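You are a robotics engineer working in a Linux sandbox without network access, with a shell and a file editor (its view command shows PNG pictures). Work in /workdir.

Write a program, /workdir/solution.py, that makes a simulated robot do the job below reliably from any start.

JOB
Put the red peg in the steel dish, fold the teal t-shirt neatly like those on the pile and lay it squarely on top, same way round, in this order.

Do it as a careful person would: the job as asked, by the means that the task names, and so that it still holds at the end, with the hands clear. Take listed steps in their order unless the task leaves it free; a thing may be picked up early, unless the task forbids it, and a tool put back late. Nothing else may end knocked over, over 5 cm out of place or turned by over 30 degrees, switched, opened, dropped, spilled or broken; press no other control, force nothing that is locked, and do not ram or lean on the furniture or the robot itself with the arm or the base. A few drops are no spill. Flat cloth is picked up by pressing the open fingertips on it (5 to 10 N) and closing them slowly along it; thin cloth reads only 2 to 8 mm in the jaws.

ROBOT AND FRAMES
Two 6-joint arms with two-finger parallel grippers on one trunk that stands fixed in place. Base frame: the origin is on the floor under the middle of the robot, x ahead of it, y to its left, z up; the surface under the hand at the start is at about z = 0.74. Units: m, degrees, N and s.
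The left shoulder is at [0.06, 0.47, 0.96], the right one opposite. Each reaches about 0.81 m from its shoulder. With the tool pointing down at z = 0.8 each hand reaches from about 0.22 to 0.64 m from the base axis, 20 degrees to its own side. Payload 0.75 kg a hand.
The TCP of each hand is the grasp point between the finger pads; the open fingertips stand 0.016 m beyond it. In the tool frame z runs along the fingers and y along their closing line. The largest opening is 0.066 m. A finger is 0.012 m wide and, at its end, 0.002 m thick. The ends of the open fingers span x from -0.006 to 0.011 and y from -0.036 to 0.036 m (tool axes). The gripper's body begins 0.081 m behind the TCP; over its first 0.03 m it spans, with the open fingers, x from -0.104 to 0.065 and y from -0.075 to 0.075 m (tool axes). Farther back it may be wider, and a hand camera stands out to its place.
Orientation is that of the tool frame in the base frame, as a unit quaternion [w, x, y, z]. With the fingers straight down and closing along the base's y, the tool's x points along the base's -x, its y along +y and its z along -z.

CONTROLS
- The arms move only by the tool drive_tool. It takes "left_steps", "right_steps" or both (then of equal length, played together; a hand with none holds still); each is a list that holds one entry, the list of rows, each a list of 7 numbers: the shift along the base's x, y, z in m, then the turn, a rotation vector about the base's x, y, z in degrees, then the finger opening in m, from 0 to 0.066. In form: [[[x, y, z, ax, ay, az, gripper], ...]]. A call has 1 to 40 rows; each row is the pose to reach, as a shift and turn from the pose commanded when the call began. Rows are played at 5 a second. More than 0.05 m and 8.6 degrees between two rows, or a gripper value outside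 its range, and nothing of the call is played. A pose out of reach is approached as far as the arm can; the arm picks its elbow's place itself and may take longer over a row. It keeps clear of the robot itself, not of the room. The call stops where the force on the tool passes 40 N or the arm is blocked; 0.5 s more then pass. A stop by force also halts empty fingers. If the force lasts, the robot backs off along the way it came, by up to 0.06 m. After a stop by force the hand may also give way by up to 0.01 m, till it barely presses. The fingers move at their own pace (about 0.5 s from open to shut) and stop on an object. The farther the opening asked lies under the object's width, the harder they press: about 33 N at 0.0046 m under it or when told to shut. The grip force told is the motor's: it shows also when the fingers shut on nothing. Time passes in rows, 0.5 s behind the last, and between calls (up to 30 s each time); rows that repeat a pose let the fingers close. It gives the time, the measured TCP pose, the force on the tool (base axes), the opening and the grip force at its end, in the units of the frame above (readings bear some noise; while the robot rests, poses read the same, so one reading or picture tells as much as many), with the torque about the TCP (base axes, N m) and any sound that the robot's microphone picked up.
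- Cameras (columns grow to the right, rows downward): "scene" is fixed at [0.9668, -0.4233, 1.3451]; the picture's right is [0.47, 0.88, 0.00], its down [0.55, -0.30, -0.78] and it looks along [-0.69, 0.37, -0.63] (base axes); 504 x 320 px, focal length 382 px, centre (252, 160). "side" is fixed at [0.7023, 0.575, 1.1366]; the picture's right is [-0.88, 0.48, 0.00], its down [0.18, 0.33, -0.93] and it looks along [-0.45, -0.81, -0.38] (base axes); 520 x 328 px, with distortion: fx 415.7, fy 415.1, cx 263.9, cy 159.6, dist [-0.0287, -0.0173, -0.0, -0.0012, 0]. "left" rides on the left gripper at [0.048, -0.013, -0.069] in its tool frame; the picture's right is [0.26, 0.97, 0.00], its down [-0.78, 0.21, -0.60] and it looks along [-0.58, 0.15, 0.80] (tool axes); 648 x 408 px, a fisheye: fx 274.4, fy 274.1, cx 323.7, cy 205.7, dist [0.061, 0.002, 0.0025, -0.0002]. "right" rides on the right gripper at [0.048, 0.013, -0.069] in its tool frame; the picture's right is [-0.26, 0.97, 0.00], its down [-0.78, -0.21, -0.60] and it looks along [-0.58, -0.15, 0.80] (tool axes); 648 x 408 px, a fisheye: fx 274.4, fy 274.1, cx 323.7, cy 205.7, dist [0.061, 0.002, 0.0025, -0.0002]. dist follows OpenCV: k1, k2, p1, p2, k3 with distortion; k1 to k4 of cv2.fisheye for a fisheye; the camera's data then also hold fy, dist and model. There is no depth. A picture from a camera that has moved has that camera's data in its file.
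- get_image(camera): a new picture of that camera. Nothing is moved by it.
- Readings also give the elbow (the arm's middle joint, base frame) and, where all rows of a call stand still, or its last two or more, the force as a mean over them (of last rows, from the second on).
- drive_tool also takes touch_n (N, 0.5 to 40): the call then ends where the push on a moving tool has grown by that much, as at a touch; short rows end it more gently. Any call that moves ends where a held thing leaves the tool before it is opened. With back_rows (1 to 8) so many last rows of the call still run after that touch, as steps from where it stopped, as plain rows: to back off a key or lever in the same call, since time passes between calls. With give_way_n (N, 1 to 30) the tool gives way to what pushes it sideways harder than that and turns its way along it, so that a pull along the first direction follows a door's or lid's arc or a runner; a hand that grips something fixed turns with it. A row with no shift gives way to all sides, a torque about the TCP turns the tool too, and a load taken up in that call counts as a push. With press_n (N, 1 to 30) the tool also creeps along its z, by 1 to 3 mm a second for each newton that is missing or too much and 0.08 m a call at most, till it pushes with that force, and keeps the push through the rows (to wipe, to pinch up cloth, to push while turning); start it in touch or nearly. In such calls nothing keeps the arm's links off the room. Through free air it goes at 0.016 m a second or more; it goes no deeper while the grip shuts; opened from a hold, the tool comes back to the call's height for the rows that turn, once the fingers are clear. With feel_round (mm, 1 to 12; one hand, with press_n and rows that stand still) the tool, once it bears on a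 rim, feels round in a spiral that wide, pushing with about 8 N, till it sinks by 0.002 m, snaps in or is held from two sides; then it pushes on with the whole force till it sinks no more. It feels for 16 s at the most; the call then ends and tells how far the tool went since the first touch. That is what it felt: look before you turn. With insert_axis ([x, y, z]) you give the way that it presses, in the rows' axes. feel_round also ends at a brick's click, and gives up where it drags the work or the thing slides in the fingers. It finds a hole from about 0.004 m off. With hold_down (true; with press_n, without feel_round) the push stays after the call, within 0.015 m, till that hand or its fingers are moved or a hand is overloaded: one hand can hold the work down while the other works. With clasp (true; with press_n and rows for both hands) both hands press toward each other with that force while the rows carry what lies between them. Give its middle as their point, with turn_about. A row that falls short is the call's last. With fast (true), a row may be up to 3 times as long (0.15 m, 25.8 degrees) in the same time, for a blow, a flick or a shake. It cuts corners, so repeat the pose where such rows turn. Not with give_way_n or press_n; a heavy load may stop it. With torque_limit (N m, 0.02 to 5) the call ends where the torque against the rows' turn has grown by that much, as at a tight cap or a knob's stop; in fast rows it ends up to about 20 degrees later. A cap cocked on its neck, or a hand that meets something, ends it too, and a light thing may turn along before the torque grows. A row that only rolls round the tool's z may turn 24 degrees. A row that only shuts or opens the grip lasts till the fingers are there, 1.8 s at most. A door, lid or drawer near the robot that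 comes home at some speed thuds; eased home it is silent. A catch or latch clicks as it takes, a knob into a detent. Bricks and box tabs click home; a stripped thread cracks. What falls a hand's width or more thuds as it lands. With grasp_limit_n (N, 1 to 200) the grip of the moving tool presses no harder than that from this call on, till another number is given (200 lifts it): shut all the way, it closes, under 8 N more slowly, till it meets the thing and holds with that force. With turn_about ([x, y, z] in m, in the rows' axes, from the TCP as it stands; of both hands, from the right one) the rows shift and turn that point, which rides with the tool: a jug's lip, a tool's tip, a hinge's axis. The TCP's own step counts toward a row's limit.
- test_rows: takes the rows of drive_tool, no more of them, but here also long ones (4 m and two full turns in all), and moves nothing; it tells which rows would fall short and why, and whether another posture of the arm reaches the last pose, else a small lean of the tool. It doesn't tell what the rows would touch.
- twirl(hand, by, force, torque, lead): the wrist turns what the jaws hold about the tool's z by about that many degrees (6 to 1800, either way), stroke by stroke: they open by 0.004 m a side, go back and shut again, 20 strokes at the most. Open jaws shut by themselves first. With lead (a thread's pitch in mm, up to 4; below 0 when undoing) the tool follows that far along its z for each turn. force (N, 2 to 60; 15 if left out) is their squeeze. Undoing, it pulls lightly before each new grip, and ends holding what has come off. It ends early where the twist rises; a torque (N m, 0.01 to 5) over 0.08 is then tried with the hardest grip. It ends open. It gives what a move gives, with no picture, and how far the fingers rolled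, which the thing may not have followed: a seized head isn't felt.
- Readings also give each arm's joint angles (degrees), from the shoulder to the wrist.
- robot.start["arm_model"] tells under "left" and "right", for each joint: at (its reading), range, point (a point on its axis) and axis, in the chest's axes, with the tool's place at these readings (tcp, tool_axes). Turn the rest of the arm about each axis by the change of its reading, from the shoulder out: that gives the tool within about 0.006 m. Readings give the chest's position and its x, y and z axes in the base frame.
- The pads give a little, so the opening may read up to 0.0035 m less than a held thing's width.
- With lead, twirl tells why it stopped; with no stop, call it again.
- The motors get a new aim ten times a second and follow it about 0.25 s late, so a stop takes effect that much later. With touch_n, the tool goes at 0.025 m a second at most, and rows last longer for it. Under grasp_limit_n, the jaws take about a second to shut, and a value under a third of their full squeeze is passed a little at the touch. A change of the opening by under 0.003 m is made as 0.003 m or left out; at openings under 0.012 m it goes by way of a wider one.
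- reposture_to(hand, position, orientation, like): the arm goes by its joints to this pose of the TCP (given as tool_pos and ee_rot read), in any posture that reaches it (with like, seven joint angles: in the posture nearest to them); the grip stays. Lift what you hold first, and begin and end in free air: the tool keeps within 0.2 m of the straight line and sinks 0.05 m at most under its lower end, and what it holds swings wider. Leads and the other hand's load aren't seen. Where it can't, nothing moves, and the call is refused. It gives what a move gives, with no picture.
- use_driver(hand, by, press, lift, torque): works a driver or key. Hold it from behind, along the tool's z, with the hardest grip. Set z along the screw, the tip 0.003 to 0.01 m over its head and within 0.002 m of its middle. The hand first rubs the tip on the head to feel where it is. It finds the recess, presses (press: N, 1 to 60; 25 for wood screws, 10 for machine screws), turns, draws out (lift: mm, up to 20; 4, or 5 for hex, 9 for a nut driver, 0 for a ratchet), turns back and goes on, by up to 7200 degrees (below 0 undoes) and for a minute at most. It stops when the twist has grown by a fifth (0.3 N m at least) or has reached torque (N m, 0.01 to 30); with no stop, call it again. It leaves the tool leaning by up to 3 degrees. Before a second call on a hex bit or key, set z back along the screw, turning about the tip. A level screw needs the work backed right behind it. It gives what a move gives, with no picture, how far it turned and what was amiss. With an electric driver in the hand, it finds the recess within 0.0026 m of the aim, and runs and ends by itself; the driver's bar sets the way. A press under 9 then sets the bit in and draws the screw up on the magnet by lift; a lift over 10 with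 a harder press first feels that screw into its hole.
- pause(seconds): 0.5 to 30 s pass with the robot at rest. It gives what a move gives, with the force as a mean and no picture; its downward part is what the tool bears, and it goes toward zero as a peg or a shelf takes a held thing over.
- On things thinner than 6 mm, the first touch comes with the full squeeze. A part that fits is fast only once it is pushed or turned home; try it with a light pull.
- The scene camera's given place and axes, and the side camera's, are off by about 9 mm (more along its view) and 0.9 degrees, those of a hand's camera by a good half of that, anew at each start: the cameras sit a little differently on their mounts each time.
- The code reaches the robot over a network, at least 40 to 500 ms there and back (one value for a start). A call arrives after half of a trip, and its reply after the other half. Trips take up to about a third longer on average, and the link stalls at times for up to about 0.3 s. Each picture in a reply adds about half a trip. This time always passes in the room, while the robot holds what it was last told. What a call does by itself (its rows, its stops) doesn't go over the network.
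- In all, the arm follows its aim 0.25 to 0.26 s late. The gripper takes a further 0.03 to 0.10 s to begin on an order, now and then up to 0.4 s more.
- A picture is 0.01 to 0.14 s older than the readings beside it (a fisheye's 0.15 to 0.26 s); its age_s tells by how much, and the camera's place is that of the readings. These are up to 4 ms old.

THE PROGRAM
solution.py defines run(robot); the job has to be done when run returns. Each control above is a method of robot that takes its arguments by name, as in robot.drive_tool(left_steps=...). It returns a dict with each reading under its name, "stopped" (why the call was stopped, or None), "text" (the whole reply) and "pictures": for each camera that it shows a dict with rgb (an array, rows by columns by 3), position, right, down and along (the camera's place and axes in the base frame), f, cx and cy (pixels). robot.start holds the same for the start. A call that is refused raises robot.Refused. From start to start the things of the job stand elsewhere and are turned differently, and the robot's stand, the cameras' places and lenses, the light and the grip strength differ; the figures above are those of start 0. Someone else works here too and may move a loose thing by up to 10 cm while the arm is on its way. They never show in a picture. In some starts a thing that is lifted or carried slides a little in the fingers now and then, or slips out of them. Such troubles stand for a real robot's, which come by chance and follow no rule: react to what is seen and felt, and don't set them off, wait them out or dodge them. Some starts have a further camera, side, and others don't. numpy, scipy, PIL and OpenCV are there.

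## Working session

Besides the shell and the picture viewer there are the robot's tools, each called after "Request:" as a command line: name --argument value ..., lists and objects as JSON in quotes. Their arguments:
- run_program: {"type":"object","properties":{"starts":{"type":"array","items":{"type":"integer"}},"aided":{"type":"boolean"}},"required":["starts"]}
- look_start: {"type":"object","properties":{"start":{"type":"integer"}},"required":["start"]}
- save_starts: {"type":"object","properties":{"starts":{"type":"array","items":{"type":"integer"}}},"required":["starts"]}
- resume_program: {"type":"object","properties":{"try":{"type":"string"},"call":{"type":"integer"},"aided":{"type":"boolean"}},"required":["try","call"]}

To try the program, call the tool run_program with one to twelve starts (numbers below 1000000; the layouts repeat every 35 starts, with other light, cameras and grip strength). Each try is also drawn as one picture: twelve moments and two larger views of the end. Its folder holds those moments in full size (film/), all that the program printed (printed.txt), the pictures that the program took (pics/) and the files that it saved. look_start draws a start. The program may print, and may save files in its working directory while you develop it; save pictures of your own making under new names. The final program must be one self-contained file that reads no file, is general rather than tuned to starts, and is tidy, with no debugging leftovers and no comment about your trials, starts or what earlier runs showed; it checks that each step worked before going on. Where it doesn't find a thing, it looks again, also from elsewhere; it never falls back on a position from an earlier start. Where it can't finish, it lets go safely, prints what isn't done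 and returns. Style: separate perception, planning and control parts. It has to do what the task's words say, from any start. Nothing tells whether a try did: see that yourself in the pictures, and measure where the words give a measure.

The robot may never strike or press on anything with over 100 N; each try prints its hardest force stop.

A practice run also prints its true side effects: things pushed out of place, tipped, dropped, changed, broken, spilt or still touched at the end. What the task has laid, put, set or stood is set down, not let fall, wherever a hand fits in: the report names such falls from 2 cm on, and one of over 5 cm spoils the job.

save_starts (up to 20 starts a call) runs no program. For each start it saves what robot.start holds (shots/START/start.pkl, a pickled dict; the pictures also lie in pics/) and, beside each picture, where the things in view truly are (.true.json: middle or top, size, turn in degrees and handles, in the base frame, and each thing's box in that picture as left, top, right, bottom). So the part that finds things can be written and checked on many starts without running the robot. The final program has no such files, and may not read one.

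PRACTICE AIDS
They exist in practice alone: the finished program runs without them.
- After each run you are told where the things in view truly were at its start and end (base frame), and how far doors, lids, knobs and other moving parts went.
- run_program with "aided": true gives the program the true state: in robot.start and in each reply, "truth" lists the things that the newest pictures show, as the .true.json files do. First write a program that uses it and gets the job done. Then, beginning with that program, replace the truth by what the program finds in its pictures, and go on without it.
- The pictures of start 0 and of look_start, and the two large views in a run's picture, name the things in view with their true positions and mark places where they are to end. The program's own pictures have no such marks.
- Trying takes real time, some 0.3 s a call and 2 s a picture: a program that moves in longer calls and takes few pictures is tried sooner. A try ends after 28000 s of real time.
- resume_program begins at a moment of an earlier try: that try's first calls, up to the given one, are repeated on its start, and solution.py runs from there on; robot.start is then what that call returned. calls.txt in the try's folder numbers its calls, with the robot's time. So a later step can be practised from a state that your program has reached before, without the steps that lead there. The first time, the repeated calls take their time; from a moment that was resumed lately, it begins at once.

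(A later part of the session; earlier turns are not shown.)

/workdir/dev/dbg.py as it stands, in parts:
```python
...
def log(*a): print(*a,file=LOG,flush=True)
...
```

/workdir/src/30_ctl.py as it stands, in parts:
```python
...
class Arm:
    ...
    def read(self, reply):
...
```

Request:
run_program --starts '[12,14,13,23,32,51,65,47,1,11,6,36]' --aided true

```text
start 12: the program ran to its end; ended at 335 s after 209 calls; force stops 0; side effects: none; picture: runs/029_start12/film.png
truly, at the start (base frame, m): red peg middle [0.313, -0.161, 0.748], turned -4.0 degrees; tee dish top [0.56, -0.35, 0.744], turned -90.0 degrees; teal t-shirt middle [0.482, 0.127, 0.742], its own corners (two of the hem, then the upper outer ends) [[0.252, -0.042, 0.742], [0.249, 0.291, 0.742], [0.595, 0.38, 0.743], [0.599, -0.125, 0.743]], the middle of its top edge [0.685, 0.129, 0.742], 100% lying open; folded orange t-shirt middle [0.34, -0.397, 0.792], turned -90.0 degrees; folded yellow t-shirt middle [0.353, -0.398, 0.771], turned -89.0 degrees; folded red t-shirt middle [0.345, -0.395, 0.75], turned -91.0 degrees; steel dish middle [0.56, -0.35, 0.754], turned -90.0 degrees
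truly, at the end (base frame, m): red peg middle [0.553, -0.348, 0.752], turned -92.0 degrees; tee dish top [0.559, -0.35, 0.744], turned -90.0 degrees; teal t-shirt middle [0.327, -0.393, 0.814], its own corners (two of the hem, then the upper outer ends) [[0.426, -0.379, 0.811], [0.436, -0.47, 0.808], [0.347, -0.323, 0.818], [0.362, -0.459, 0.811]], the middle of its top edge [0.442, -0.392, 0.805], 27% lying open; steel dish middle [0.559, -0.35, 0.754], turned -90.0 degrees; folded orange t-shirt middle [0.346, -0.401, 0.792], turned -91.0 degrees; folded yellow t-shirt middle [0.357, -0.403, 0.771], turned -91.0 degrees; folded red t-shirt middle [0.353, -0.402, 0.75], turned -91.0 degrees; silver key cap middle [0.295, 0.485, 0.75], turned 180.0 degrees; red peg box middle [0.43, -0.605, 0.755], turned -3.0 degrees; black display block middle [0.465, 0.54, 0.746], turned -90.0 degrees; purple whitener bottle middle [0.53, -0.71, 0.775], turned -90.0 degrees; yellow laundry soap middle [0.295, -0.605, 0.755], turned 3.0 degrees; green starch box middle [0.42, -0.7, 0.756], turned 1.0 degrees
truly, parts that move: brown carton left wall turns from 90 (shut) to 0 (open) degrees: 2 at the start, 2 to 2 on the way, 2 at the end; brown carton left bottom flap turns from 90 (shut) to 0 (open) degrees: 0 at the start, 0 to 0 on the way, 0 at the end
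Done.

start 14: the program ran to its end; ended at 327 s after 209 calls; force stops 0; side effects: none; picture: runs/029_start14/film.png
truly, at the start (base frame, m): red peg middle [0.378, -0.248, 0.748], turned 121.0 degrees; tee dish top [0.51, -0.35, 0.744], turned -90.0 degrees; teal t-shirt middle [0.451, 0.131, 0.742], its own corners (two of the hem, then the upper outer ends) [[0.216, -0.03, 0.742], [0.223, 0.303, 0.742], [0.572, 0.381, 0.743], [0.56, -0.124, 0.743]], the middle of its top edge [0.654, 0.126, 0.742], 100% lying open; steel dish middle [0.51, -0.35, 0.754], turned -90.0 degrees; folded orange t-shirt middle [0.303, -0.426, 0.792], turned -89.0 degrees; folded yellow t-shirt middle [0.316, -0.426, 0.771], turned -88.0 degrees; folded red t-shirt middle [0.308, -0.423, 0.75], turned -90.0 degrees; red peg box middle [0.38, -0.605, 0.755], turned -3.0 degrees
truly, at the end (base frame, m): red peg middle [0.505, -0.349, 0.752], turned 92.0 degrees; tee dish top [0.51, -0.35, 0.744], turned -90.0 degrees; teal t-shirt middle [0.318, -0.421, 0.814], its own corners (two of the hem, then the upper outer ends) [[0.426, -0.34, 0.806], [0.412, -0.474, 0.81], [0.35, -0.378, 0.815], [0.392, -0.456, 0.809]], the middle of its top edge [0.432, -0.432, 0.804], 30% lying open; steel dish middle [0.51, -0.35, 0.754], turned -90.0 degrees; folded orange t-shirt middle [0.325, -0.424, 0.792], turned -92.0 degrees; folded yellow t-shirt middle [0.336, -0.426, 0.771], turned -92.0 degrees; folded red t-shirt middle [0.33, -0.426, 0.75], turned -92.0 degrees; green key cap middle [0.32, 0.485, 0.75], turned 180.0 degrees; red peg box middle [0.38, -0.605, 0.755], turned -3.0 degrees; black display block middle [0.415, 0.54, 0.746], turned -90.0 degrees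; purple whitener bottle middle [0.48, -0.71, 0.775], turned -90.0 degrees; yellow laundry soap middle [0.245, -0.605, 0.755], turned 3.0 degrees; green starch box middle [0.37, -0.7, 0.756], turned 1.0 degrees
truly, parts that move: brown carton left wall turns from 90 (shut) to 0 (open) degrees: 2 at the start, 2 to 2 on the way, 2 at the end; brown carton left bottom flap turns from 90 (shut) to 0 (open) degrees: 0 at the start, 0 to 0 on the way, 0 at the end; brown carton left top flap turns from 90 (shut) to 0 (open) degrees: 0 at the start, 0 to 0 on the way, 0 at the end
Done.

start 13: the program ran to its end; ended at 401 s after 209 calls; force stops 0; side effects: none; picture: runs/029_start13/film.png
truly, at the start (base frame, m): red peg middle [0.382, -0.114, 0.748], turned -43.0 degrees; tee dish top [0.56, -0.35, 0.744], turned -90.0 degrees; teal t-shirt middle [0.476, 0.146, 0.742], its own corners (two of the hem, then the upper outer ends) [[0.261, -0.04, 0.742], [0.231, 0.291, 0.742], [0.568, 0.408, 0.743], [0.613, -0.095, 0.743]], the middle of its top edge [0.678, 0.165, 0.742], 100% lying open; folded orange t-shirt middle [0.349, -0.403, 0.792], turned -86.0 degrees; folded yellow t-shirt middle [0.362, -0.401, 0.771], turned -85.0 degrees; folded red t-shirt middle [0.356, -0.398, 0.75], turned -87.0 degrees; steel dish middle [0.56, -0.35, 0.754], turned -90.0 degrees
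truly, at the end (base frame, m): red peg middle [0.554, -0.348, 0.752], turned -92.0 degrees; tee dish top [0.557, -0.351, 0.744], turned -90.0 degrees; teal t-shirt middle [0.34, -0.398, 0.813], its own corners (two of the hem, then the upper outer ends) [[0.433, -0.325, 0.807], [0.437, -0.446, 0.806], [0.357, -0.333, 0.816], [0.398, -0.461, 0.816]], the middle of its top edge [0.461, -0.394, 0.804], 29% lying open; steel dish middle [0.557, -0.351, 0.754], turned -90.0 degrees; folded orange t-shirt middle [0.353, -0.4, 0.792], turned -88.0 degrees; folded yellow t-shirt middle [0.367, -0.399, 0.771], turned -88.0 degrees; folded red t-shirt middle [0.363, -0.399, 0.75], turned -89.0 degrees; green key cap middle [0.37, 0.485, 0.75], turned 180.0 degrees; silver key cap middle [0.295, 0.485, 0.75], turned 180.0 degrees; red peg box middle [0.43, -0.605, 0.755], turned -3.0 degrees; silver key cap middle [0.37, 0.54, 0.75], turned 180.0 degrees; silver key cap middle [0.295, 0.54, 0.75], turned 180.0 degrees; black display block middle [0.465, 0.54, 0.746], turned -90.0 degrees; purple whitener bottle middle [0.53, -0.71, 0.775], turned -90.0 degrees; silver key cap middle [0.37, 0.595, 0.75], turned 180.0 degrees; yellow laundry soap middle [0.295, -0.605, 0.755], turned 3.0 degrees
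truly, parts that move: brown carton left wall turns from 90 (shut) to 0 (open) degrees: 2 at the start, 2 to 2 on the way, 2 at the end; brown carton left bottom flap turns from 90 (shut) to 0 (open) degrees: 0 at the start, 0 to 0 on the way, 0 at the end
Done.

start 23: the program ran to its end; ended at 213 s after 145 calls; force stops 10, the hardest at 49 N; side effects: tee pile was pushed out of place; picture: runs/029_start23/film.png
truly, at the start (base frame, m): red peg middle [0.225, -0.143, 0.748], turned -67.0 degrees; tee dish top [0.51, -0.3, 0.744], turned -90.0 degrees; teal t-shirt middle [0.454, 0.188, 0.742], its own corners (two of the hem, then the upper outer ends) [[0.27, -0.031, 0.742], [0.189, 0.292, 0.742], [0.503, 0.46, 0.743], [0.627, -0.029, 0.743]], the middle of its top edge [0.651, 0.237, 0.742], 100% lying open; folded orange t-shirt middle [0.307, -0.367, 0.792], turned -91.0 degrees; folded yellow t-shirt middle [0.318, -0.369, 0.771], turned -90.0 degrees; folded red t-shirt middle [0.311, -0.366, 0.75], turned -93.0 degrees; steel dish middle [0.51, -0.3, 0.754], turned -90.0 degrees
truly, at the end (base frame, m): red peg middle [0.508, -0.297, 0.752], turned -88.0 degrees; tee dish top [0.511, -0.299, 0.744], turned -90.0 degrees; teal t-shirt middle [0.332, 0.103, 0.752], its own corners (two of the hem, then the upper outer ends) [[0.224, 0.155, 0.742], [0.207, 0.138, 0.742], [0.357, 0.17, 0.751], [0.277, 0.053, 0.754]], the middle of its top edge [0.25, 0.148, 0.742], 25% lying open; folded orange t-shirt middle [0.308, -0.286, 0.792], turned -89.0 degrees; folded yellow t-shirt middle [0.322, -0.284, 0.771], turned -89.0 degrees; folded red t-shirt middle [0.314, -0.283, 0.75], turned -90.0 degrees; red peg box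 middle [0.38, -0.555, 0.755], turned -3.0 degrees; yellow laundry soap middle [0.245, -0.555, 0.755], turned 3.0 degrees; steel dish middle [0.511, -0.299, 0.754], turned -90.0 degrees; green starch box middle [0.37, -0.65, 0.756], turned 1.0 degrees; blue detergent bar middle [0.24, -0.65, 0.753], turned -2.0 degrees; purple whitener bottle middle [0.48, -0.66, 0.775], turned -90.0 degrees; green key cap middle [0.32, 0.535, 0.75], turned 180.0 degrees; silver key cap middle [0.245, 0.535, 0.75], turned 180.0 degrees; silver key cap middle [0.32, 0.59, 0.75], turned -180.0 degrees; black display block middle [0.415, 0.59, 0.746], turned -90.0 degrees
truly, parts that move: brown carton left wall turns from 90 (shut) to 0 (open) degrees: 2 at the start, 2 to 2 on the way, 2 at the end; brown carton left bottom flap turns from 90 (shut) to 0 (open) degrees: 0 at the start, 0 to 0 on the way, 0 at the end; brown carton left top flap turns from 90 (shut) to 0 (open) degrees: 0 at the start, 0 to 0 on the way, 0 at the end
Stopped: an arm does not get through.
Not done: lay the t-shirt squarely on the pile.

start 32: the program ran to its end; ended at 410 s after 209 calls; force stops 0; side effects: none; picture: runs/029_start32/film.png
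truly, at the start (base frame, m): red peg middle [0.408, -0.106, 0.748], turned -176.0 degrees; tee dish top [0.56, -0.35, 0.744], turned -90.0 degrees; teal t-shirt middle [0.451, 0.127, 0.742], its own corners (two of the hem, then the upper outer ends) [[0.246, -0.071, 0.742], [0.198, 0.259, 0.742], [0.529, 0.393, 0.743], [0.601, -0.107, 0.743]], the middle of its top edge [0.652, 0.156, 0.742], 100% lying open; folded orange t-shirt middle [0.353, -0.396, 0.792], turned -88.0 degrees; folded yellow t-shirt middle [0.366, -0.395, 0.771], turned -87.0 degrees; folded red t-shirt middle [0.359, -0.392, 0.75], turned -89.0 degrees; steel dish middle [0.56, -0.35, 0.754], turned -90.0 degrees; red peg box middle [0.43, -0.605, 0.755], turned -3.0 degrees
truly, at the end (base frame, m): red peg middle [0.555, -0.35, 0.752], turned 89.0 degrees; tee dish top [0.558, -0.351, 0.744], turned -90.0 degrees; teal t-shirt middle [0.34, -0.39, 0.815], its own corners (two of the hem, then the upper outer ends) [[0.421, -0.329, 0.807], [0.428, -0.451, 0.808], [0.405, -0.344, 0.816], [0.39, -0.443, 0.822]], the middle of its top edge [0.463, -0.383, 0.804], 28% lying open; steel dish middle [0.558, -0.351, 0.754], turned -90.0 degrees; folded orange t-shirt middle [0.356, -0.391, 0.792], turned -91.0 degrees; folded yellow t-shirt middle [0.368, -0.392, 0.771], turned -90.0 degrees; folded red t-shirt middle [0.363, -0.392, 0.75], turned -91.0 degrees; green key cap middle [0.37, 0.485, 0.75], turned 180.0 degrees; silver key cap middle [0.295, 0.485, 0.75], turned 180.0 degrees; red peg box middle [0.43, -0.605, 0.755], turned -3.0 degrees; silver key cap middle [0.37, 0.54, 0.75], turned 180.0 degrees; silver key cap middle [0.295, 0.54, 0.75], turned 180.0 degrees; black display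 block middle [0.465, 0.54, 0.746], turned -90.0 degrees; purple whitener bottle middle [0.53, -0.71, 0.775], turned -90.0 degrees; silver key cap middle [0.37, 0.595, 0.75], turned 180.0 degrees; red key cap middle [0.295, 0.595, 0.75], turned 180.0 degrees
truly, parts that move: brown carton left wall turns from 90 (shut) to 0 (open) degrees: 2 at the start, 2 to 2 on the way, 2 at the end; brown carton left bottom flap turns from 90 (shut) to 0 (open) degrees: 0 at the start, 0 to 0 on the way, 0 at the end
Done.

start 51: the program ran to its end; ended at 322 s after 202 calls; force stops 2, the hardest at 44 N; side effects: none; picture: runs/029_start51/film.png
truly, at the start (base frame, m): red peg middle [0.396, -0.099, 0.748], turned -174.0 degrees; tee dish top [0.56, -0.35, 0.744], turned -90.0 degrees; teal t-shirt middle [0.474, 0.128, 0.742], its own corners (two of the hem, then the upper outer ends) [[0.261, -0.061, 0.742], [0.227, 0.27, 0.742], [0.563, 0.391, 0.743], [0.614, -0.111, 0.743]], the middle of its top edge [0.676, 0.149, 0.742], 100% lying open; folded orange t-shirt middle [0.356, -0.434, 0.792], turned -91.0 degrees; folded yellow t-shirt middle [0.367, -0.436, 0.771], turned -90.0 degrees; folded red t-shirt middle [0.36, -0.432, 0.75], turned -92.0 degrees; steel dish middle [0.56, -0.35, 0.754], turned -90.0 degrees; green key cap middle [0.37, 0.485, 0.75], turned 180.0 degrees; silver key cap middle [0.295, 0.485, 0.75], turned 180.0 degrees
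truly, at the end (base frame, m): red peg middle [0.555, -0.349, 0.752], turned 92.0 degrees; tee dish top [0.559, -0.35, 0.744], turned -90.0 degrees; teal t-shirt middle [0.344, -0.428, 0.816], its own corners (two of the hem, then the upper outer ends) [[0.44, -0.408, 0.812], [0.437, -0.486, 0.807], [0.385, -0.364, 0.825], [0.385, -0.493, 0.812]], the middle of its top edge [0.463, -0.428, 0.808], 27% lying open; steel dish middle [0.559, -0.35, 0.754], turned -90.0 degrees; folded orange t-shirt middle [0.354, -0.434, 0.792], turned -93.0 degrees; folded yellow t-shirt middle [0.364, -0.437, 0.771], turned -93.0 degrees; folded red t-shirt middle [0.361, -0.436, 0.75], turned -93.0 degrees; green key cap middle [0.37, 0.485, 0.75], turned 180.0 degrees; silver key cap middle [0.295, 0.485, 0.75], turned 180.0 degrees; red peg box middle [0.43, -0.605, 0.755], turned -3.0 degrees; silver key cap middle [0.37, 0.54, 0.75], turned 180.0 degrees; silver key cap middle [0.295, 0.54, 0.75], turned 180.0 degrees; black display block middle [0.465, 0.54, 0.746], turned -90.0 degrees; purple whitener bottle middle [0.53, -0.71, 0.775], turned -90.0 degrees; yellow laundry soap middle [0.295, -0.605, 0.755], turned 3.0 degrees; green starch box middle [0.42, -0.7, 0.756], turned 1.0 degrees
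truly, parts that move: brown carton left wall turns from 90 (shut) to 0 (open) degrees: 2 at the start, 2 to 2 on the way, 2 at the end; brown carton left bottom flap turns from 90 (shut) to 0 (open) degrees: 0 at the start, 0 to 0 on the way, 0 at the end; brown carton left top flap turns from 90 (shut) to 0 (open) degrees: 0 at the start, 0 to 0 on the way, 0 at the end
Done.

start 65: the program ran to its end; ended at 326 s after 200 calls; force stops 0; side effects: none; picture: runs/029_start65/film.png
truly, at the start (base frame, m): red peg middle [0.389, -0.111, 0.748], turned -7.0 degrees; tee dish top [0.56, -0.3, 0.744], turned -90.0 degrees; teal t-shirt middle [0.453, 0.127, 0.742], its own corners (two of the hem, then the upper outer ends) [[0.246, -0.069, 0.742], [0.202, 0.261, 0.742], [0.534, 0.392, 0.743], [0.6, -0.108, 0.743]], the middle of its top edge [0.654, 0.153, 0.742], 100% lying open; folded orange t-shirt middle [0.349, -0.401, 0.792], turned -85.0 degrees; folded yellow t-shirt middle [0.362, -0.397, 0.771], turned -84.0 degrees; folded red t-shirt middle [0.356, -0.394, 0.75], turned -86.0 degrees; steel dish middle [0.56, -0.3, 0.754], turned -90.0 degrees; green key cap middle [0.37, 0.535, 0.75], turned 180.0 degrees; yellow laundry soap middle [0.295, -0.555, 0.755], turned 3.0 degrees; red peg box middle [0.43, -0.555, 0.755], turned -3.0 degrees
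truly, at the end (base frame, m): red peg middle [0.554, -0.303, 0.752], turned -89.0 degrees; tee dish top [0.56, -0.3, 0.744], turned -90.0 degrees; teal t-shirt middle [0.345, -0.395, 0.815], its own corners (two of the hem, then the upper outer ends) [[0.44, -0.331, 0.807], [0.435, -0.45, 0.813], [0.392, -0.338, 0.816], [0.394, -0.453, 0.825]], the middle of its top edge [0.461, -0.38, 0.804], 29% lying open; steel dish middle [0.56, -0.3, 0.754], turned -90.0 degrees; folded orange t-shirt middle [0.355, -0.399, 0.792], turned -85.0 degrees; folded yellow t-shirt middle [0.368, -0.395, 0.771], turned -85.0 degrees; folded red t-shirt middle [0.365, -0.395, 0.75], turned -86.0 degrees; red peg box middle [0.43, -0.555, 0.755], turned -3.0 degrees; green key cap middle [0.37, 0.535, 0.75], turned 180.0 degrees; silver key cap middle [0.295, 0.535, 0.75], turned 180.0 degrees; purple whitener bottle middle [0.53, -0.66, 0.775], turned -90.0 degrees; silver key cap middle [0.37, 0.59, 0.75], turned 180.0 degrees; silver key cap middle [0.295, 0.59, 0.75], turned 180.0 degrees; yellow laundry soap middle [0.294, -0.562, 0.755], turned -1.0 degrees; green starch box middle [0.42, -0.65, 0.756], turned 1.0 degrees; black display block middle [0.465, 0.59, 0.746], turned -90.0 degrees
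truly, parts that move: brown carton left wall turns from 90 (shut) to 0 (open) degrees: 2 at the start, 2 to 2 on the way, 2 at the end; brown carton left bottom flap turns from 90 (shut) to 0 (open) degrees: 0 at the start, 0 to 0 on the way, 0 at the end; brown carton left top flap turns from 90 (shut) to 0 (open) degrees: 0 at the start, 0 to 0 on the way, 0 at the end
Done.

start 47: the program ran to its end; ended at 309 s after 209 calls; force stops 0; side effects: none; picture: runs/029_start47/film.png
truly, at the start (base frame, m): red peg middle [0.313, -0.161, 0.748], turned -4.0 degrees; tee dish top [0.56, -0.35, 0.744], turned -90.0 degrees; teal t-shirt middle [0.482, 0.127, 0.742], its own corners (two of the hem, then the upper outer ends) [[0.252, -0.042, 0.742], [0.249, 0.291, 0.742], [0.595, 0.38, 0.743], [0.599, -0.125, 0.743]], the middle of its top edge [0.685, 0.129, 0.742], 100% lying open; folded orange t-shirt middle [0.34, -0.397, 0.792], turned -90.0 degrees; folded yellow t-shirt middle [0.353, -0.398, 0.771], turned -89.0 degrees; folded red t-shirt middle [0.345, -0.395, 0.75], turned -91.0 degrees; steel dish middle [0.56, -0.35, 0.754], turned -90.0 degrees
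truly, at the end (base frame, m): red peg middle [0.554, -0.346, 0.752], turned -91.0 degrees; tee dish top [0.56, -0.35, 0.744], turned -90.0 degrees; teal t-shirt middle [0.34, -0.394, 0.815], its own corners (two of the hem, then the upper outer ends) [[0.435, -0.366, 0.807], [0.417, -0.455, 0.806], [0.399, -0.356, 0.82], [0.39, -0.46, 0.817]], the middle of its top edge [0.46, -0.388, 0.803], 28% lying open; steel dish middle [0.56, -0.35, 0.754], turned -90.0 degrees; folded orange t-shirt middle [0.347, -0.396, 0.792], turned -93.0 degrees; folded yellow t-shirt middle [0.357, -0.398, 0.771], turned -92.0 degrees; folded red t-shirt middle [0.354, -0.398, 0.75], turned -92.0 degrees; green key cap middle [0.37, 0.485, 0.75], turned 180.0 degrees; silver key cap middle [0.295, 0.485, 0.75], turned 180.0 degrees; red peg box middle [0.43, -0.605, 0.755], turned -3.0 degrees; purple whitener bottle middle [0.53, -0.71, 0.775], turned -90.0 degrees; yellow laundry soap middle [0.295, -0.605, 0.755], turned 3.0 degrees; green starch box middle [0.42, -0.7, 0.756], turned 1.0 degrees
truly, parts that move: brown carton left wall turns from 90 (shut) to 0 (open) degrees: 2 at the start, 2 to 2 on the way, 2 at the end; brown carton left bottom flap turns from 90 (shut) to 0 (open) degrees: 0 at the start, 0 to 0 on the way, 0 at the end
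Done.

start 1: the program ran to its end; ended at 311 s after 198 calls; force stops 0; side effects: none; picture: runs/029_start1/film.png
truly, at the start (base frame, m): red peg middle [0.264, -0.159, 0.748], turned -177.0 degrees; tee dish top [0.56, -0.35, 0.744], turned -90.0 degrees; teal t-shirt middle [0.465, 0.13, 0.742], its own corners (two of the hem, then the upper outer ends) [[0.257, -0.065, 0.742], [0.214, 0.265, 0.742], [0.547, 0.395, 0.743], [0.611, -0.106, 0.743]], the middle of its top edge [0.666, 0.156, 0.742], 100% lying open; folded orange t-shirt middle [0.358, -0.343, 0.792], turned -92.0 degrees; folded yellow t-shirt middle [0.369, -0.346, 0.771], turned -91.0 degrees; folded red t-shirt middle [0.362, -0.342, 0.75], turned -93.0 degrees; steel dish middle [0.56, -0.35, 0.754], turned -90.0 degrees; red peg box middle [0.43, -0.605, 0.755], turned -3.0 degrees; yellow laundry soap middle [0.295, -0.605, 0.755], turned 3.0 degrees
truly, at the end (base frame, m): red peg middle [0.553, -0.345, 0.752], turned 89.0 degrees; tee dish top [0.56, -0.35, 0.744], turned -90.0 degrees; teal t-shirt middle [0.337, -0.34, 0.815], its own corners (two of the hem, then the upper outer ends) [[0.428, -0.328, 0.813], [0.422, -0.4, 0.808], [0.394, -0.29, 0.828], [0.382, -0.411, 0.819]], the middle of its top edge [0.449, -0.344, 0.804], 26% lying open; steel dish middle [0.56, -0.35, 0.754], turned -90.0 degrees; folded orange t-shirt middle [0.353, -0.342, 0.792], turned -94.0 degrees; folded yellow t-shirt middle [0.363, -0.346, 0.771], turned -93.0 degrees; folded red t-shirt middle [0.359, -0.345, 0.75], turned -94.0 degrees; green key cap middle [0.37, 0.485, 0.75], turned 180.0 degrees; red peg box middle [0.43, -0.605, 0.755], turned -3.0 degrees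; black display block middle [0.465, 0.54, 0.746], turned -90.0 degrees; purple whitener bottle middle [0.53, -0.71, 0.775], turned -90.0 degrees; yellow laundry soap middle [0.295, -0.605, 0.755], turned 3.0 degrees; green starch box middle [0.42, -0.7, 0.756], turned 1.0 degrees
Done.

start 11: the program ran to its end; ended at 358 s after 218 calls; force stops 0; side effects: none; picture: runs/029_start11/film.png
truly, at the start (base frame, m): red peg middle [0.444, -0.211, 0.748], turned -60.0 degrees; tee dish top [0.56, -0.35, 0.744], turned -90.0 degrees; teal t-shirt middle [0.471, 0.111, 0.742], its own corners (two of the hem, then the upper outer ends) [[0.265, -0.086, 0.742], [0.219, 0.243, 0.742], [0.55, 0.377, 0.743], [0.62, -0.123, 0.743]], the middle of its top edge [0.672, 0.139, 0.742], 100% lying open; folded orange t-shirt middle [0.344, -0.411, 0.792], turned -87.0 degrees; folded yellow t-shirt middle [0.357, -0.41, 0.771], turned -86.0 degrees; folded red t-shirt middle [0.351, -0.407, 0.75], turned -89.0 degrees; steel dish middle [0.56, -0.35, 0.754], turned -90.0 degrees; red peg box middle [0.43, -0.605, 0.755], turned -3.0 degrees; yellow laundry soap middle [0.295, -0.605, 0.755], turned 3.0 degrees
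truly, at the end (base frame, m): red peg middle [0.55, -0.342, 0.752], turned -93.0 degrees; tee dish top [0.558, -0.351, 0.744], turned -90.0 degrees; teal t-shirt middle [0.329, -0.415, 0.814], its own corners (two of the hem, then the upper outer ends) [[0.426, -0.369, 0.807], [0.427, -0.471, 0.807], [0.362, -0.36, 0.817], [0.402, -0.45, 0.809]], the middle of its top edge [0.444, -0.417, 0.804], 28% lying open; steel dish middle [0.558, -0.351, 0.754], turned -90.0 degrees; folded orange t-shirt middle [0.351, -0.415, 0.792], turned -89.0 degrees; folded yellow t-shirt middle [0.364, -0.414, 0.771], turned -89.0 degrees; folded red t-shirt middle [0.36, -0.414, 0.75], turned -89.0 degrees; green key cap middle [0.37, 0.485, 0.75], turned 180.0 degrees; silver key cap middle [0.295, 0.485, 0.75], turned 180.0 degrees; red peg box middle [0.43, -0.605, 0.755], turned -3.0 degrees; silver key cap middle [0.37, 0.54, 0.75], turned 180.0 degrees; silver key cap middle [0.295, 0.54, 0.75], turned 180.0 degrees; black display block middle [0.465, 0.54, 0.746], turned -90.0 degrees; purple whitener bottle middle [0.53, -0.71, 0.775], turned -90.0 degrees; yellow laundry soap middle [0.295, -0.605, 0.755], turned 3.0 degrees; silver key cap middle [0.37, 0.595, 0.75], turned 180.0 degrees
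truly, parts that move: brown carton left wall turns from 90 (shut) to 0 (open) degrees: 2 at the start, 2 to 2 on the way, 2 at the end; brown carton left bottom flap turns from 90 (shut) to 0 (open) degrees: 0 at the start, 0 to 0 on the way, 0 at the end
Done.

start 6: the program ran to its end; ended at 337 s after 209 calls; force stops 0; side effects: none; picture: runs/029_start6/film.png
truly, at the start (base frame, m): red peg middle [0.283, -0.172, 0.748], turned -126.0 degrees; tee dish top [0.56, -0.35, 0.744], turned -90.0 degrees; teal t-shirt middle [0.493, 0.182, 0.742], its own corners (two of the hem, then the upper outer ends) [[0.288, -0.016, 0.742], [0.24, 0.314, 0.742], [0.571, 0.448, 0.743], [0.643, -0.052, 0.743]], the middle of its top edge [0.694, 0.211, 0.742], 100% lying open; folded orange t-shirt middle [0.343, -0.39, 0.792], turned -87.0 degrees; folded yellow t-shirt middle [0.356, -0.388, 0.771], turned -86.0 degrees; folded red t-shirt middle [0.349, -0.385, 0.75], turned -88.0 degrees; steel dish middle [0.56, -0.35, 0.754], turned -90.0 degrees; yellow laundry soap middle [0.295, -0.605, 0.755], turned 3.0 degrees; red peg box middle [0.43, -0.605, 0.755], turned -3.0 degrees
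truly, at the end (base frame, m): red peg middle [0.554, -0.352, 0.752], turned 88.0 degrees; tee dish top [0.56, -0.35, 0.744], turned -90.0 degrees; teal t-shirt middle [0.326, -0.388, 0.815], its own corners (two of the hem, then the upper outer ends) [[0.421, -0.349, 0.807], [0.435, -0.454, 0.811], [0.361, -0.385, 0.811], [0.376, -0.455, 0.813]], the middle of its top edge [0.44, -0.394, 0.805], 26% lying open; steel dish middle [0.56, -0.35, 0.754], turned -90.0 degrees; folded orange t-shirt middle [0.346, -0.386, 0.792], turned -90.0 degrees; folded yellow t-shirt middle [0.359, -0.386, 0.771], turned -89.0 degrees; folded red t-shirt middle [0.354, -0.386, 0.75], turned -90.0 degrees; green key cap middle [0.37, 0.485, 0.75], turned 180.0 degrees; silver key cap middle [0.295, 0.485, 0.75], turned 180.0 degrees; red peg box middle [0.43, -0.605, 0.755], turned -3.0 degrees; silver key cap middle [0.37, 0.54, 0.75], turned -180.0 degrees; silver key cap middle [0.295, 0.54, 0.75], turned -180.0 degrees; black display block middle [0.465, 0.54, 0.746], turned -90.0 degrees; purple whitener bottle middle [0.53, -0.71, 0.775], turned -90.0 degrees; silver key cap middle [0.37, 0.595, 0.75], turned 180.0 degrees; red key cap middle [0.295, 0.595, 0.75], turned 180.0 degrees
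truly, parts that move: brown carton left wall turns from 90 (shut) to 0 (open) degrees: 2 at the start, 2 to 2 on the way, 2 at the end; brown carton left bottom flap turns from 90 (shut) to 0 (open) degrees: 0 at the start, 0 to 0 on the way, 0 at the end; brown carton left top flap turns from 90 (shut) to 0 (open) degrees: 0 at the start, 0 to 0 on the way, 0 at the end
Done.

start 36: the program ran to its end; ended at 349 s after 225 calls; force stops 0; side effects: none; picture: runs/029_start36/film.png
truly, at the start (base frame, m): red peg middle [0.264, -0.159, 0.748], turned -177.0 degrees; tee dish top [0.56, -0.35, 0.744], turned -90.0 degrees; teal t-shirt middle [0.465, 0.13, 0.742], its own corners (two of the hem, then the upper outer ends) [[0.257, -0.065, 0.742], [0.214, 0.265, 0.742], [0.547, 0.395, 0.743], [0.611, -0.106, 0.743]], the middle of its top edge [0.666, 0.156, 0.742], 100% lying open; folded orange t-shirt middle [0.358, -0.343, 0.792], turned -92.0 degrees; folded yellow t-shirt middle [0.369, -0.346, 0.771], turned -91.0 degrees; folded red t-shirt middle [0.362, -0.342, 0.75], turned -93.0 degrees; steel dish middle [0.56, -0.35, 0.754], turned -90.0 degrees
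truly, at the end (base frame, m): red peg middle [0.557, -0.347, 0.752], turned 89.0 degrees; tee dish top [0.56, -0.35, 0.744], turned -90.0 degrees; teal t-shirt middle [0.342, -0.341, 0.816], its own corners (two of the hem, then the upper outer ends) [[0.448, -0.289, 0.807], [0.426, -0.391, 0.808], [0.385, -0.294, 0.824], [0.418, -0.398, 0.812]], the middle of its top edge [0.458, -0.352, 0.804], 26% lying open; steel dish middle [0.56, -0.35, 0.754], turned -90.0 degrees; folded orange t-shirt middle [0.349, -0.343, 0.792], turned -94.0 degrees; folded yellow t-shirt middle [0.36, -0.347, 0.771], turned -94.0 degrees; folded red t-shirt middle [0.356, -0.346, 0.75], turned -94.0 degrees; silver key cap middle [0.295, 0.485, 0.75], turned 180.0 degrees; green key cap middle [0.37, 0.485, 0.75], turned 180.0 degrees; red peg box middle [0.43, -0.605, 0.755], turned -3.0 degrees; silver key cap middle [0.295, 0.54, 0.75], turned 180.0 degrees; silver key cap middle [0.37, 0.54, 0.75], turned 180.0 degrees; black display block middle [0.465, 0.54, 0.746], turned -90.0 degrees; purple whitener bottle middle [0.53, -0.71, 0.775], turned -90.0 degrees; red key cap middle [0.295, 0.595, 0.75], turned 180.0 degrees; silver key cap middle [0.37, 0.595, 0.75], turned 180.0 degrees
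Done.
```

```bash
cd /workdir; for k in 12 14 13 32 51 65 47 1 11 6 36; do echo "-- $k"; grep -hE "NAPE|EXP|OFF|OVERHANG|SLIPPED|MISSED" runs/029_start$k/log.txt | cut -c1-210; done
```

```text
-- 12
  OVERHANG 0.001 skew -1.0
  NAPE [92. 21.] height 0.012
  EXP neck (  91   22   7) cor (-109  -75  21) (  83  -83  15) (  82  101   6) (-117   85  12) top 37 [([0.332, -0.154], -86.0), ([0.34, -0.15], -87.0)]
  NAPE [97.  8.] height 0.012
  EXP neck (  96   10   2) cor (-110  -74  20) (  83  -89  15) (  79   99   6) (-115   85  14) top 37 [([0.332, -0.154], -86.0), ([0.34, -0.15], -87.0)]
  OFF edges [-6.  5.  1. -1. 10. -2.]
-- 14
  OVERHANG -0.011 skew -1.0
  OVERHANG -0.007 skew -5.4
  NAPE [105.  -6.] height 0.012
  EXP neck ( 108   -4   2) cor (-110  -85  17) (  98  -94   8) (  92  106  10) ( -96   82  22) top 38 [([0.315, -0.164], -87.0), ([0.322, -0.16], -88.0)]
  OFF edges [ 3. 14. -2.  9. 15.  8.]
-- 13
  OVERHANG 0.002 skew -1.0
  NAPE [103. -21.] height 0.012
  EXP neck ( 105  -21   2) cor (-117  -72  23) (  91  -99   7) (  73  105   1) (-111   79  22) top 36 [([0.331, -0.159], -84.0), ([0.339, -0.154], -85.0)]
  NAPE [102.   1.] height 0.012
  EXP neck ( 107    5   4) cor (-105  -79  17) ( 100  -74   8) (  99   88   9) (-114   79  19) top 35 [([0.331, -0.159], -84.0), ([0.339, -0.154], -85.0)]
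  OFF edges [ 1. 13.  4. -5. 11. -6.]
-- 32
  MISSED ['right']
  OVERHANG -0.006 skew -1.0
  NAPE [104.   8.] height 0.012
  EXP neck ( 106    8   2) cor (-111  -78  22) (  99  -93   5) (  88   98   4) (-119   75  24) top 39 [([0.347, -0.158], -88.0), ([0.355, -0.155], -89.0)]
  OFF edges [ 3.  9. 20.  2.  9.  1.]
-- 51
  OVERHANG 0.0 skew -1.0
  NAPE [109.  11.] height 0.012
  EXP neck ( 109   15   6) cor (-106  -70  28) ( 103  -76  11) (  93  103   4) (-109   77  17) top 34 [([0.353, -0.167], -91.0), ([0.36, -0.164], -90.0)]
  OFF edges [ 5.  9.  0. -3.  9. -3.]
-- 65
  OVERHANG -0.003 skew -1.0
  NAPE [105.   8.] height 0.012
  EXP neck ( 107    8   2) cor (-104  -80  21) (  91  -90   6) (  97   99  13) (-102   85  23) top 40 [([0.322, -0.161], -82.0), ([0.33, -0.154], -83.0)]
  OFF edges [-1.  4.  8. -4.  6. -4.]
-- 47
  MISSED ['right']
  OVERHANG -0.004 skew -1.0
  NAPE [113.  10.] height 0.012
  EXP neck ( 113   13   1) cor (-109  -58  14) (  98  -97   8) ( 101  101   5) (-106   82  14) top 37 [([0.345, -0.159], -90.0), ([0.352, -0.159], -91.0)]
  OFF edges [10.  7.  2.  9.  7.  7.]
-- 1
  OVERHANG -0.007 skew -1.0
  NAPE [99.  5.] height 0.012
  EXP neck (  96    5   2) cor (-113  -71  17) (  83  -94   5) (  87   93   7) (-114   77  30) top 35 [([0.35, -0.158], -90.0), ([0.357, -0.157], -90.0)]
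  OFF edges [-5.  3.  9.  3.  6.  2.]
-- 11
  OVERHANG 0.018 skew -1.0
  OVERHANG 0.01 skew 4.2
  NAPE [ 89. -10.] height 0.012
  EXP neck (  88   -9   2) cor (-119  -83  20) (  77  -98  16) (  73  100  15) (-120   73  23) top 35 [([0.332, -0.163], -87.0), ([0.341, -0.158], -86.0)]
  NAPE [98. -2.] height 0.012
  EXP neck (  94   -3   2) cor (-118  -83  20) (  81  -92  14) (  75  104  10) (-118   73  26) top 39 [([0.332, -0.163], -87.0), ([0.341, -0.158], -86.0)]
  OFF edges [-9. 10.  6.  9. 13.  7.]
-- 6
  OVERHANG -0.013 skew -1.0
  OVERHANG 0.005 skew -6.1
  NAPE [ 93. -10.] height 0.012
  EXP neck (  93   -7   3) cor (-113  -82  15) (  76 -102   7) (  86   83  13) (-103   82  24) top 34 [([0.333, -0.156], -88.0), ([0.342, -0.154], -88.0)]
  OFF edges [-10.  -5.   5.   4.  -2.   4.]
-- 36
  MISSED ['right']
  OVERHANG -0.019 skew -1.0
  OVERHANG 0.003 skew -8.0
  NAPE [107. -16.] height 0.012
  EXP neck ( 108  -16   2) cor (-113  -82  14) (  88 -104   2) ( 100   92   8) ( -99   69  30) top 36 [([0.348, -0.158], -91.0), ([0.355, -0.157], -91.0)]
  NAPE [103.   5.] height 0.012
  EXP neck ( 109   -0   2) cor (-109  -83  16) (  97  -84  18) ( 101   97  14) (-103   71  28) top 37 [([0.348, -0.158], -91.0), ([0.355, -0.157], -91.0)]
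  OFF edges [ 5.  6.  5. -3.  8. -4.]
```

```bash
cd /workdir; awk '/== push/{f=1} f' runs/029_start23/log.txt | grep -v "^  truth" | cut -c1-260 | head -90
```

```text
== push
t=197.0 right tip [ 0.301 -0.471  0.861] err [-5.  5. -1.] dR [2.  2.6 0.2] F [ 1.7 -0.1  7.7] w 0.0659
t=198.4 right tip [ 0.303 -0.475  0.768] err [-3.  1.  2.] dR [ 0.3  1.  -0.3] F [ 2.1 -2.1  6.6] w 0.0659
t=199.6 right tip [ 0.303 -0.476  0.742] err [-3.  1.  0.] dR [0.3 0.6 0.2] F [-5.9 -0.5 17.6] w 0.0652
t=200.9 right tip [ 0.305 -0.466  0.742] err [0. 0. 0.] dR [0. 0. 0.] F [-0.2  7.9 -0.1] w 0.0659
  !! False stopped in row 4 (right hand): the force on the tool passed its limit at 40 N (the readings are from after the stop); the commanded pose is now the measured one ['stopped in row 4 (right hand): the force on the tool passed its limit at 40 N (the rea
t=202.5 right tip [ 0.314 -0.446  0.743] err [0. 0. 0.] dR [0. 0. 0.] F [-5.3  3.6  0.3] w 0.0659
  !! False stopped in row 5 (right hand): the force on the tool passed its limit at 47 N (the readings are from after the stop); the commanded pose is now the measured one ['stopped in row 5 (right hand): the force on the tool passed its limit at 47 N (the rea
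t=203.9 right tip [ 0.309 -0.42   0.742] err [0. 0. 0.] dR [0. 0. 0.] F [ 3.   4.2 -4. ] w 0.0659
  !! False stopped in row 3 (right hand): the force on the tool passed its limit at 44 N (the readings are from after the stop); the commanded pose is now the measured one ['stopped in row 3 (right hand): the force on the tool passed its limit at 44 N (the rea
t=205.1 right tip [ 0.309 -0.42   0.742] err [0. 0. 0.] dR [0. 0. 0.] F [-1.8 -0.6  2. ] w 0.0659
  !! False stopped in row 1 (right hand): the force on the tool passed its limit at 47 N (the readings are from after the stop); the commanded pose is now the measured one ['stopped in row 1 (right hand): the force on the tool passed its limit at 47 N (the rea
t=206.2 right tip [ 0.313 -0.419  0.743] err [0. 0. 0.] dR [0. 0. 0.] F [ 6.1  1.5 -0.8] w 0.0659
  !! False stopped in row 1 (right hand): the force on the tool passed its limit at 45 N (the readings are from after the stop); the commanded pose is now the measured one ['stopped in row 1 (right hand): the force on the tool passed its limit at 45 N (the rea
t=207.3 right tip [ 0.314 -0.399  0.742] err [0. 0. 0.] dR [0. 0. 0.] F [ 1.7 10.4  5.5] w 0.0659
  !! False stopped in row 3 (right hand): the force on the tool passed its limit at 40 N (the readings are from after the stop); the commanded pose is now the measured one ['stopped in row 3 (right hand): the force on the tool passed its limit at 40 N (the rea
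t=208.5 right tip [ 0.314 -0.397  0.743] err [0. 0. 0.] dR [0. 0. 0.] F [-1.1  2.  -0.2] w 0.0659
  !! False stopped in row 4 (right hand): the force on the tool passed its limit at 40 N (the readings are from after the stop); the commanded pose is now the measured one ['stopped in row 4 (right hand): the force on the tool passed its limit at 40 N (the rea
t=209.6 right tip [ 0.315 -0.389  0.743] err [0. 0. 0.] dR [0. 0. 0.] F [-1.6  3.9 -3.3] w 0.0659
  !! False stopped in row 3 (right hand): the force on the tool passed its limit at 47 N (the readings are from after the stop); the commanded pose is now the measured one ['stopped in row 3 (right hand): the force on the tool passed its limit at 47 N (the rea
t=210.6 right tip [ 0.317 -0.388  0.743] err [0. 0. 0.] dR [0. 0. 0.] F [-1.9  2.8 -0.6] w 0.0659
  !! False stopped in row 2 (right hand): the force on the tool passed its limit at 40 N (the readings are from after the stop); the commanded pose is now the measured one ['stopped in row 2 (right hand): the force on the tool passed its limit at 40 N (the rea
t=211.6 right tip [ 0.317 -0.388  0.743] err [0. 0. 0.] dR [0. 0. 0.] F [-3.8  0.5  0.7] w 0.0659
  !! False stopped in row 2 (right hand): the force on the tool passed its limit at 49 N (the readings are from after the stop); the commanded pose is now the measured one ['stopped in row 2 (right hand): the force on the tool passed its limit at 49 N (the rea
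t=213.0 right tip [ 0.321 -0.388  0.9  ] err [ 4. -1.  0.] dR [-0.2 -0.4  0.3] F [ 1.2  1.2 -8.8] w 0.0659
```

```bash
cd /workdir; cat > tools/pushes.py <<'EOF'
import sys,re,glob
import numpy as np
for d in sorted(sum((glob.glob(f'runs/{r}_start*') for r in sys.argv[1].split(',')),[])):
    try: L=open(d+'/log.txt').read().split('\n')
    except: continue
    sec=None; out=[]
    for i,l in enumerate(L):
        if l.startswith('=='):
            sec=l[3:]
            if sec==sys.argv[2]: out.append('|')
        m=re.match(r't=\S+ (\w+) tip \[(.*?)\] err \[(.*?)\] dR \[(.*?)\] F \[(.*?)\]',l)
        if m and sec==sys.argv[2]:
            tip,err,dR,F=[np.array(m[k].split(),float) for k in(2,3,4,5)]
            if tip[2]<0.758: out.append('%s%d/%d%s'%(m[1][0] if m[1]=='left' else '',round(tip[2]*1e3-740),F[2],'!' if L[i+1].startswith('  !! False') else ''))
    print(d[5:].ljust(12),*out)
EOF
python3 tools/pushes.py 024,025,027,028,029 push
```

```text
024_start12  | 2/12 3/0 4/-2 4/7 3/0! 5/8 3/-6
024_start13  | 1/8 3/-8 4/-8 5/6 2/7 2/-2
024_start14  | 1/6 0/-8 1/-9 4/7 3/5 1/-3
024_start15  | 2/14 2/2 3/-2! 3/7 6/5 3/-2
024_start16  | 4/17 5/-5 5/-2 5/1 5/1! 5/2! 5/0! 5/6 5/0
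024_start17  | 2/7 1/0 2/6 3/6 3/6 1/-1
024_start18  | 4/23 4/0! 6/5 5/6 5/0! 4/0! 4/6 4/-1
024_start19  | 2/4 3/-8 5/-8 5/7 2/6 1/-5
024_start20  | 0/7 -1/-9 2/-3 7/8 0/-5
024_start21  | 0/6 3/-8 3/-9 9/6 1/7 0/-5
024_start22  | 1/4 2/1 2/4 4/6 3/0
024_start23  | 3/15 3/-1! 5/4 6/7 5/6 3/-2
025_start0   | 1/6 3/-9 5/-8 8/4 8/20 0/2
025_start24  | 1/6 3/-9 3/-9 8/7 1/8 1/-1
025_start25  | 1/5 1/-5 2/-7 2/4 3/6 1/-5
025_start26  | 1/5 4/-9 2/-9 9/3 9/16 2/4
025_start27  | 2/9 4/-8 4/-8 9/5 3/3! 4/7 3/-3
025_start28  | 1/7 3/-10 4/-10 4/4 4/7 2/-6
025_start29  | 1/7 1/-8 2/-10 2/-2 4/5 2/0
025_start30  | | 17/-4! | 3/10 5/-8 4/-9 10/7 4/7 2/1
025_start31  | 2/4 6/-6 6/-8 7/6 2/6 1/0
025_start32  | 0/6 3/-8 4/-9 9/12 9/15 2/2
025_start33  | 2/14 4/-7 3/-8 5/0 3/6 3/-3
025_start34  | 2/8 3/5 2/2! 4/5 5/6 2/6 2/-4
027_start36  | 3/6 5/-10 7/-4 13/12 6/2
027_start62  | 4/0! 11/-8 10/-8 13/6 5/6 5/-2
027_start64  | 2/4 4/-9 4/-9 3/-4 3/4 2/-5
028_start47  | 2/5 1/-10 5/-9 10/15 10/-1! 2/6 0/-5
028_start51  | 2/10 4/-8 4/-7 5/0 2/-2! 3/6 2/-3
028_start65  | 1/9 2/-9 4/-8 9/8 3/7 1/-1
029_start1   | 2/9 2/0 2/-3 5/7 2/-6
029_start11  | 5/24 6/-8 6/-9 11/6 5/7 5/-2
029_start12  | 3/7 3/-8 4/-8 7/6 5/6 3/-5
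029_start13  | 1/7 4/-8 3/-7 6/6 2/7 1/-2
029_start14  | 2/5 1/-1 2/-9 3/6 4/6 2/-4
029_start23  | 2/17 2/0! 3/0! 2/-4! 2/2! 3/0! 2/5! 3/0! 3/-3! 3/0! 3/0!
029_start32  | 0/5 3/-8 4/-7 9/11 8/15 1/0
029_start36  | 3/6 3/-5 3/-9 5/7 2/-5
029_start47  | 1/5 -1/-10 4/-8 8/14 8/14 1/1
029_start51  | 2/9 5/-8 5/-7 5/2 3/0! 2/-2! 3/9 2/-7
029_start6   | 2/5 3/-9 4/-9 9/16 9/15 2/3
029_start65  | 1/8 2/-9 4/-9 9/12 1/5 1/-4
```

```bash
cd /workdir; python3 tools/pushes.py 025,027,028,029 return
```

```text
025_start0   | l4/9 l7/5 l4/-6 2/8 2/-8 3/-8 3/-8 8/4
025_start24  | l7/13 l10/6 l7/-7 3/12 3/-4 2/-7 4/-9 9/4
025_start25  | l6/7 l9/5 l6/-8 2/7 2/-6 3/-8 3/-7 6/4
025_start26  | l3/7 l6/5 l1/-8 1/7 1/-6 2/-9 2/-9 8/5
025_start27  | l6/12 l10/6 l6/-7 3/9 3/-6 4/-8 4/-7 4/-7 8/3
025_start28  | l15/9 l16/6 l15/-8 6/14 5/-6 4/-10 4/-8 9/4
025_start29  | l5/9 l12/8 l4/-7 1/4 2/-8 3/-8 3/-8 4/-8 9/3
025_start30  | l4/6 l6/6 l5/-8 4/13 4/-7 4/-8 5/-9 10/5
025_start31  | l7/6 l10/6 l7/-7 4/13 4/-7 6/-7 6/-8 8/4
025_start32  | l9/10 l10/6 l9/-8 3/9 3/-7 3/-8 4/-8 9/4
025_start33  | l5/7 l8/6 l4/-7 4/11 5/-9 4/-8 4/-8 10/4
025_start34  | l4/8 l6/6 l2/-8 2/8 3/-6 3/-7 3/-6 7/4
027_start36  | l15/-6 7/0!
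027_start62  | l5/-6! l16/-6 17/0!
027_start64  | l15/-4! l10/-7 10/-2!
028_start47  | l3/9 l6/5 l2/-7 2/11 2/-7 2/-8 3/-10 8/3
028_start51  | l7/11 l10/4 l7/-7 3/11 3/-6 4/-8 3/-8 7/4
028_start65  | l5/8 l7/5 l5/-7 3/11 3/-7 2/-8 2/-8 8/4
029_start1   | l7/10 l10/6 l8/-7 3/7 4/-5 4/-6 7/5
029_start11  | l10/17 l10/6 l10/-8 3/9 4/-6 5/-4 5/-5 8/4
029_start12  | l3/8 l12/8 l-1/-9 2/4 2/-8 4/-8 3/-9 8/4
029_start13  | l11/18 l12/6 l12/-5 3/10 3/-7 3/-7 3/-9 8/5
029_start14  | l9/16 l10/5 l8/-7 6/15 5/-8 8/-9 7/-9 11/4
029_start23 
029_start32  | l8/9 l11/5 l9/-7 3/11 3/-6 4/-8 4/-9 9/4
029_start36  | l9/13 l11/5 l9/-6 2/9 3/-5 3/-7 6/3
029_start47  | l3/8 l6/5 l2/-8 2/6 2/-7 2/-8 4/-7 9/4
029_start51  | l7/11 l10/6 l7/-6 4/9 3/-7 5/-7 4/-9 8/5
029_start6   | l3/7 l5/7 l2/-8 1/9 1/-7 3/-8 2/-9 8/4
029_start65  | l5/9 l7/6 l5/-8 3/10 3/-6 2/-6 3/-9 9/4
```

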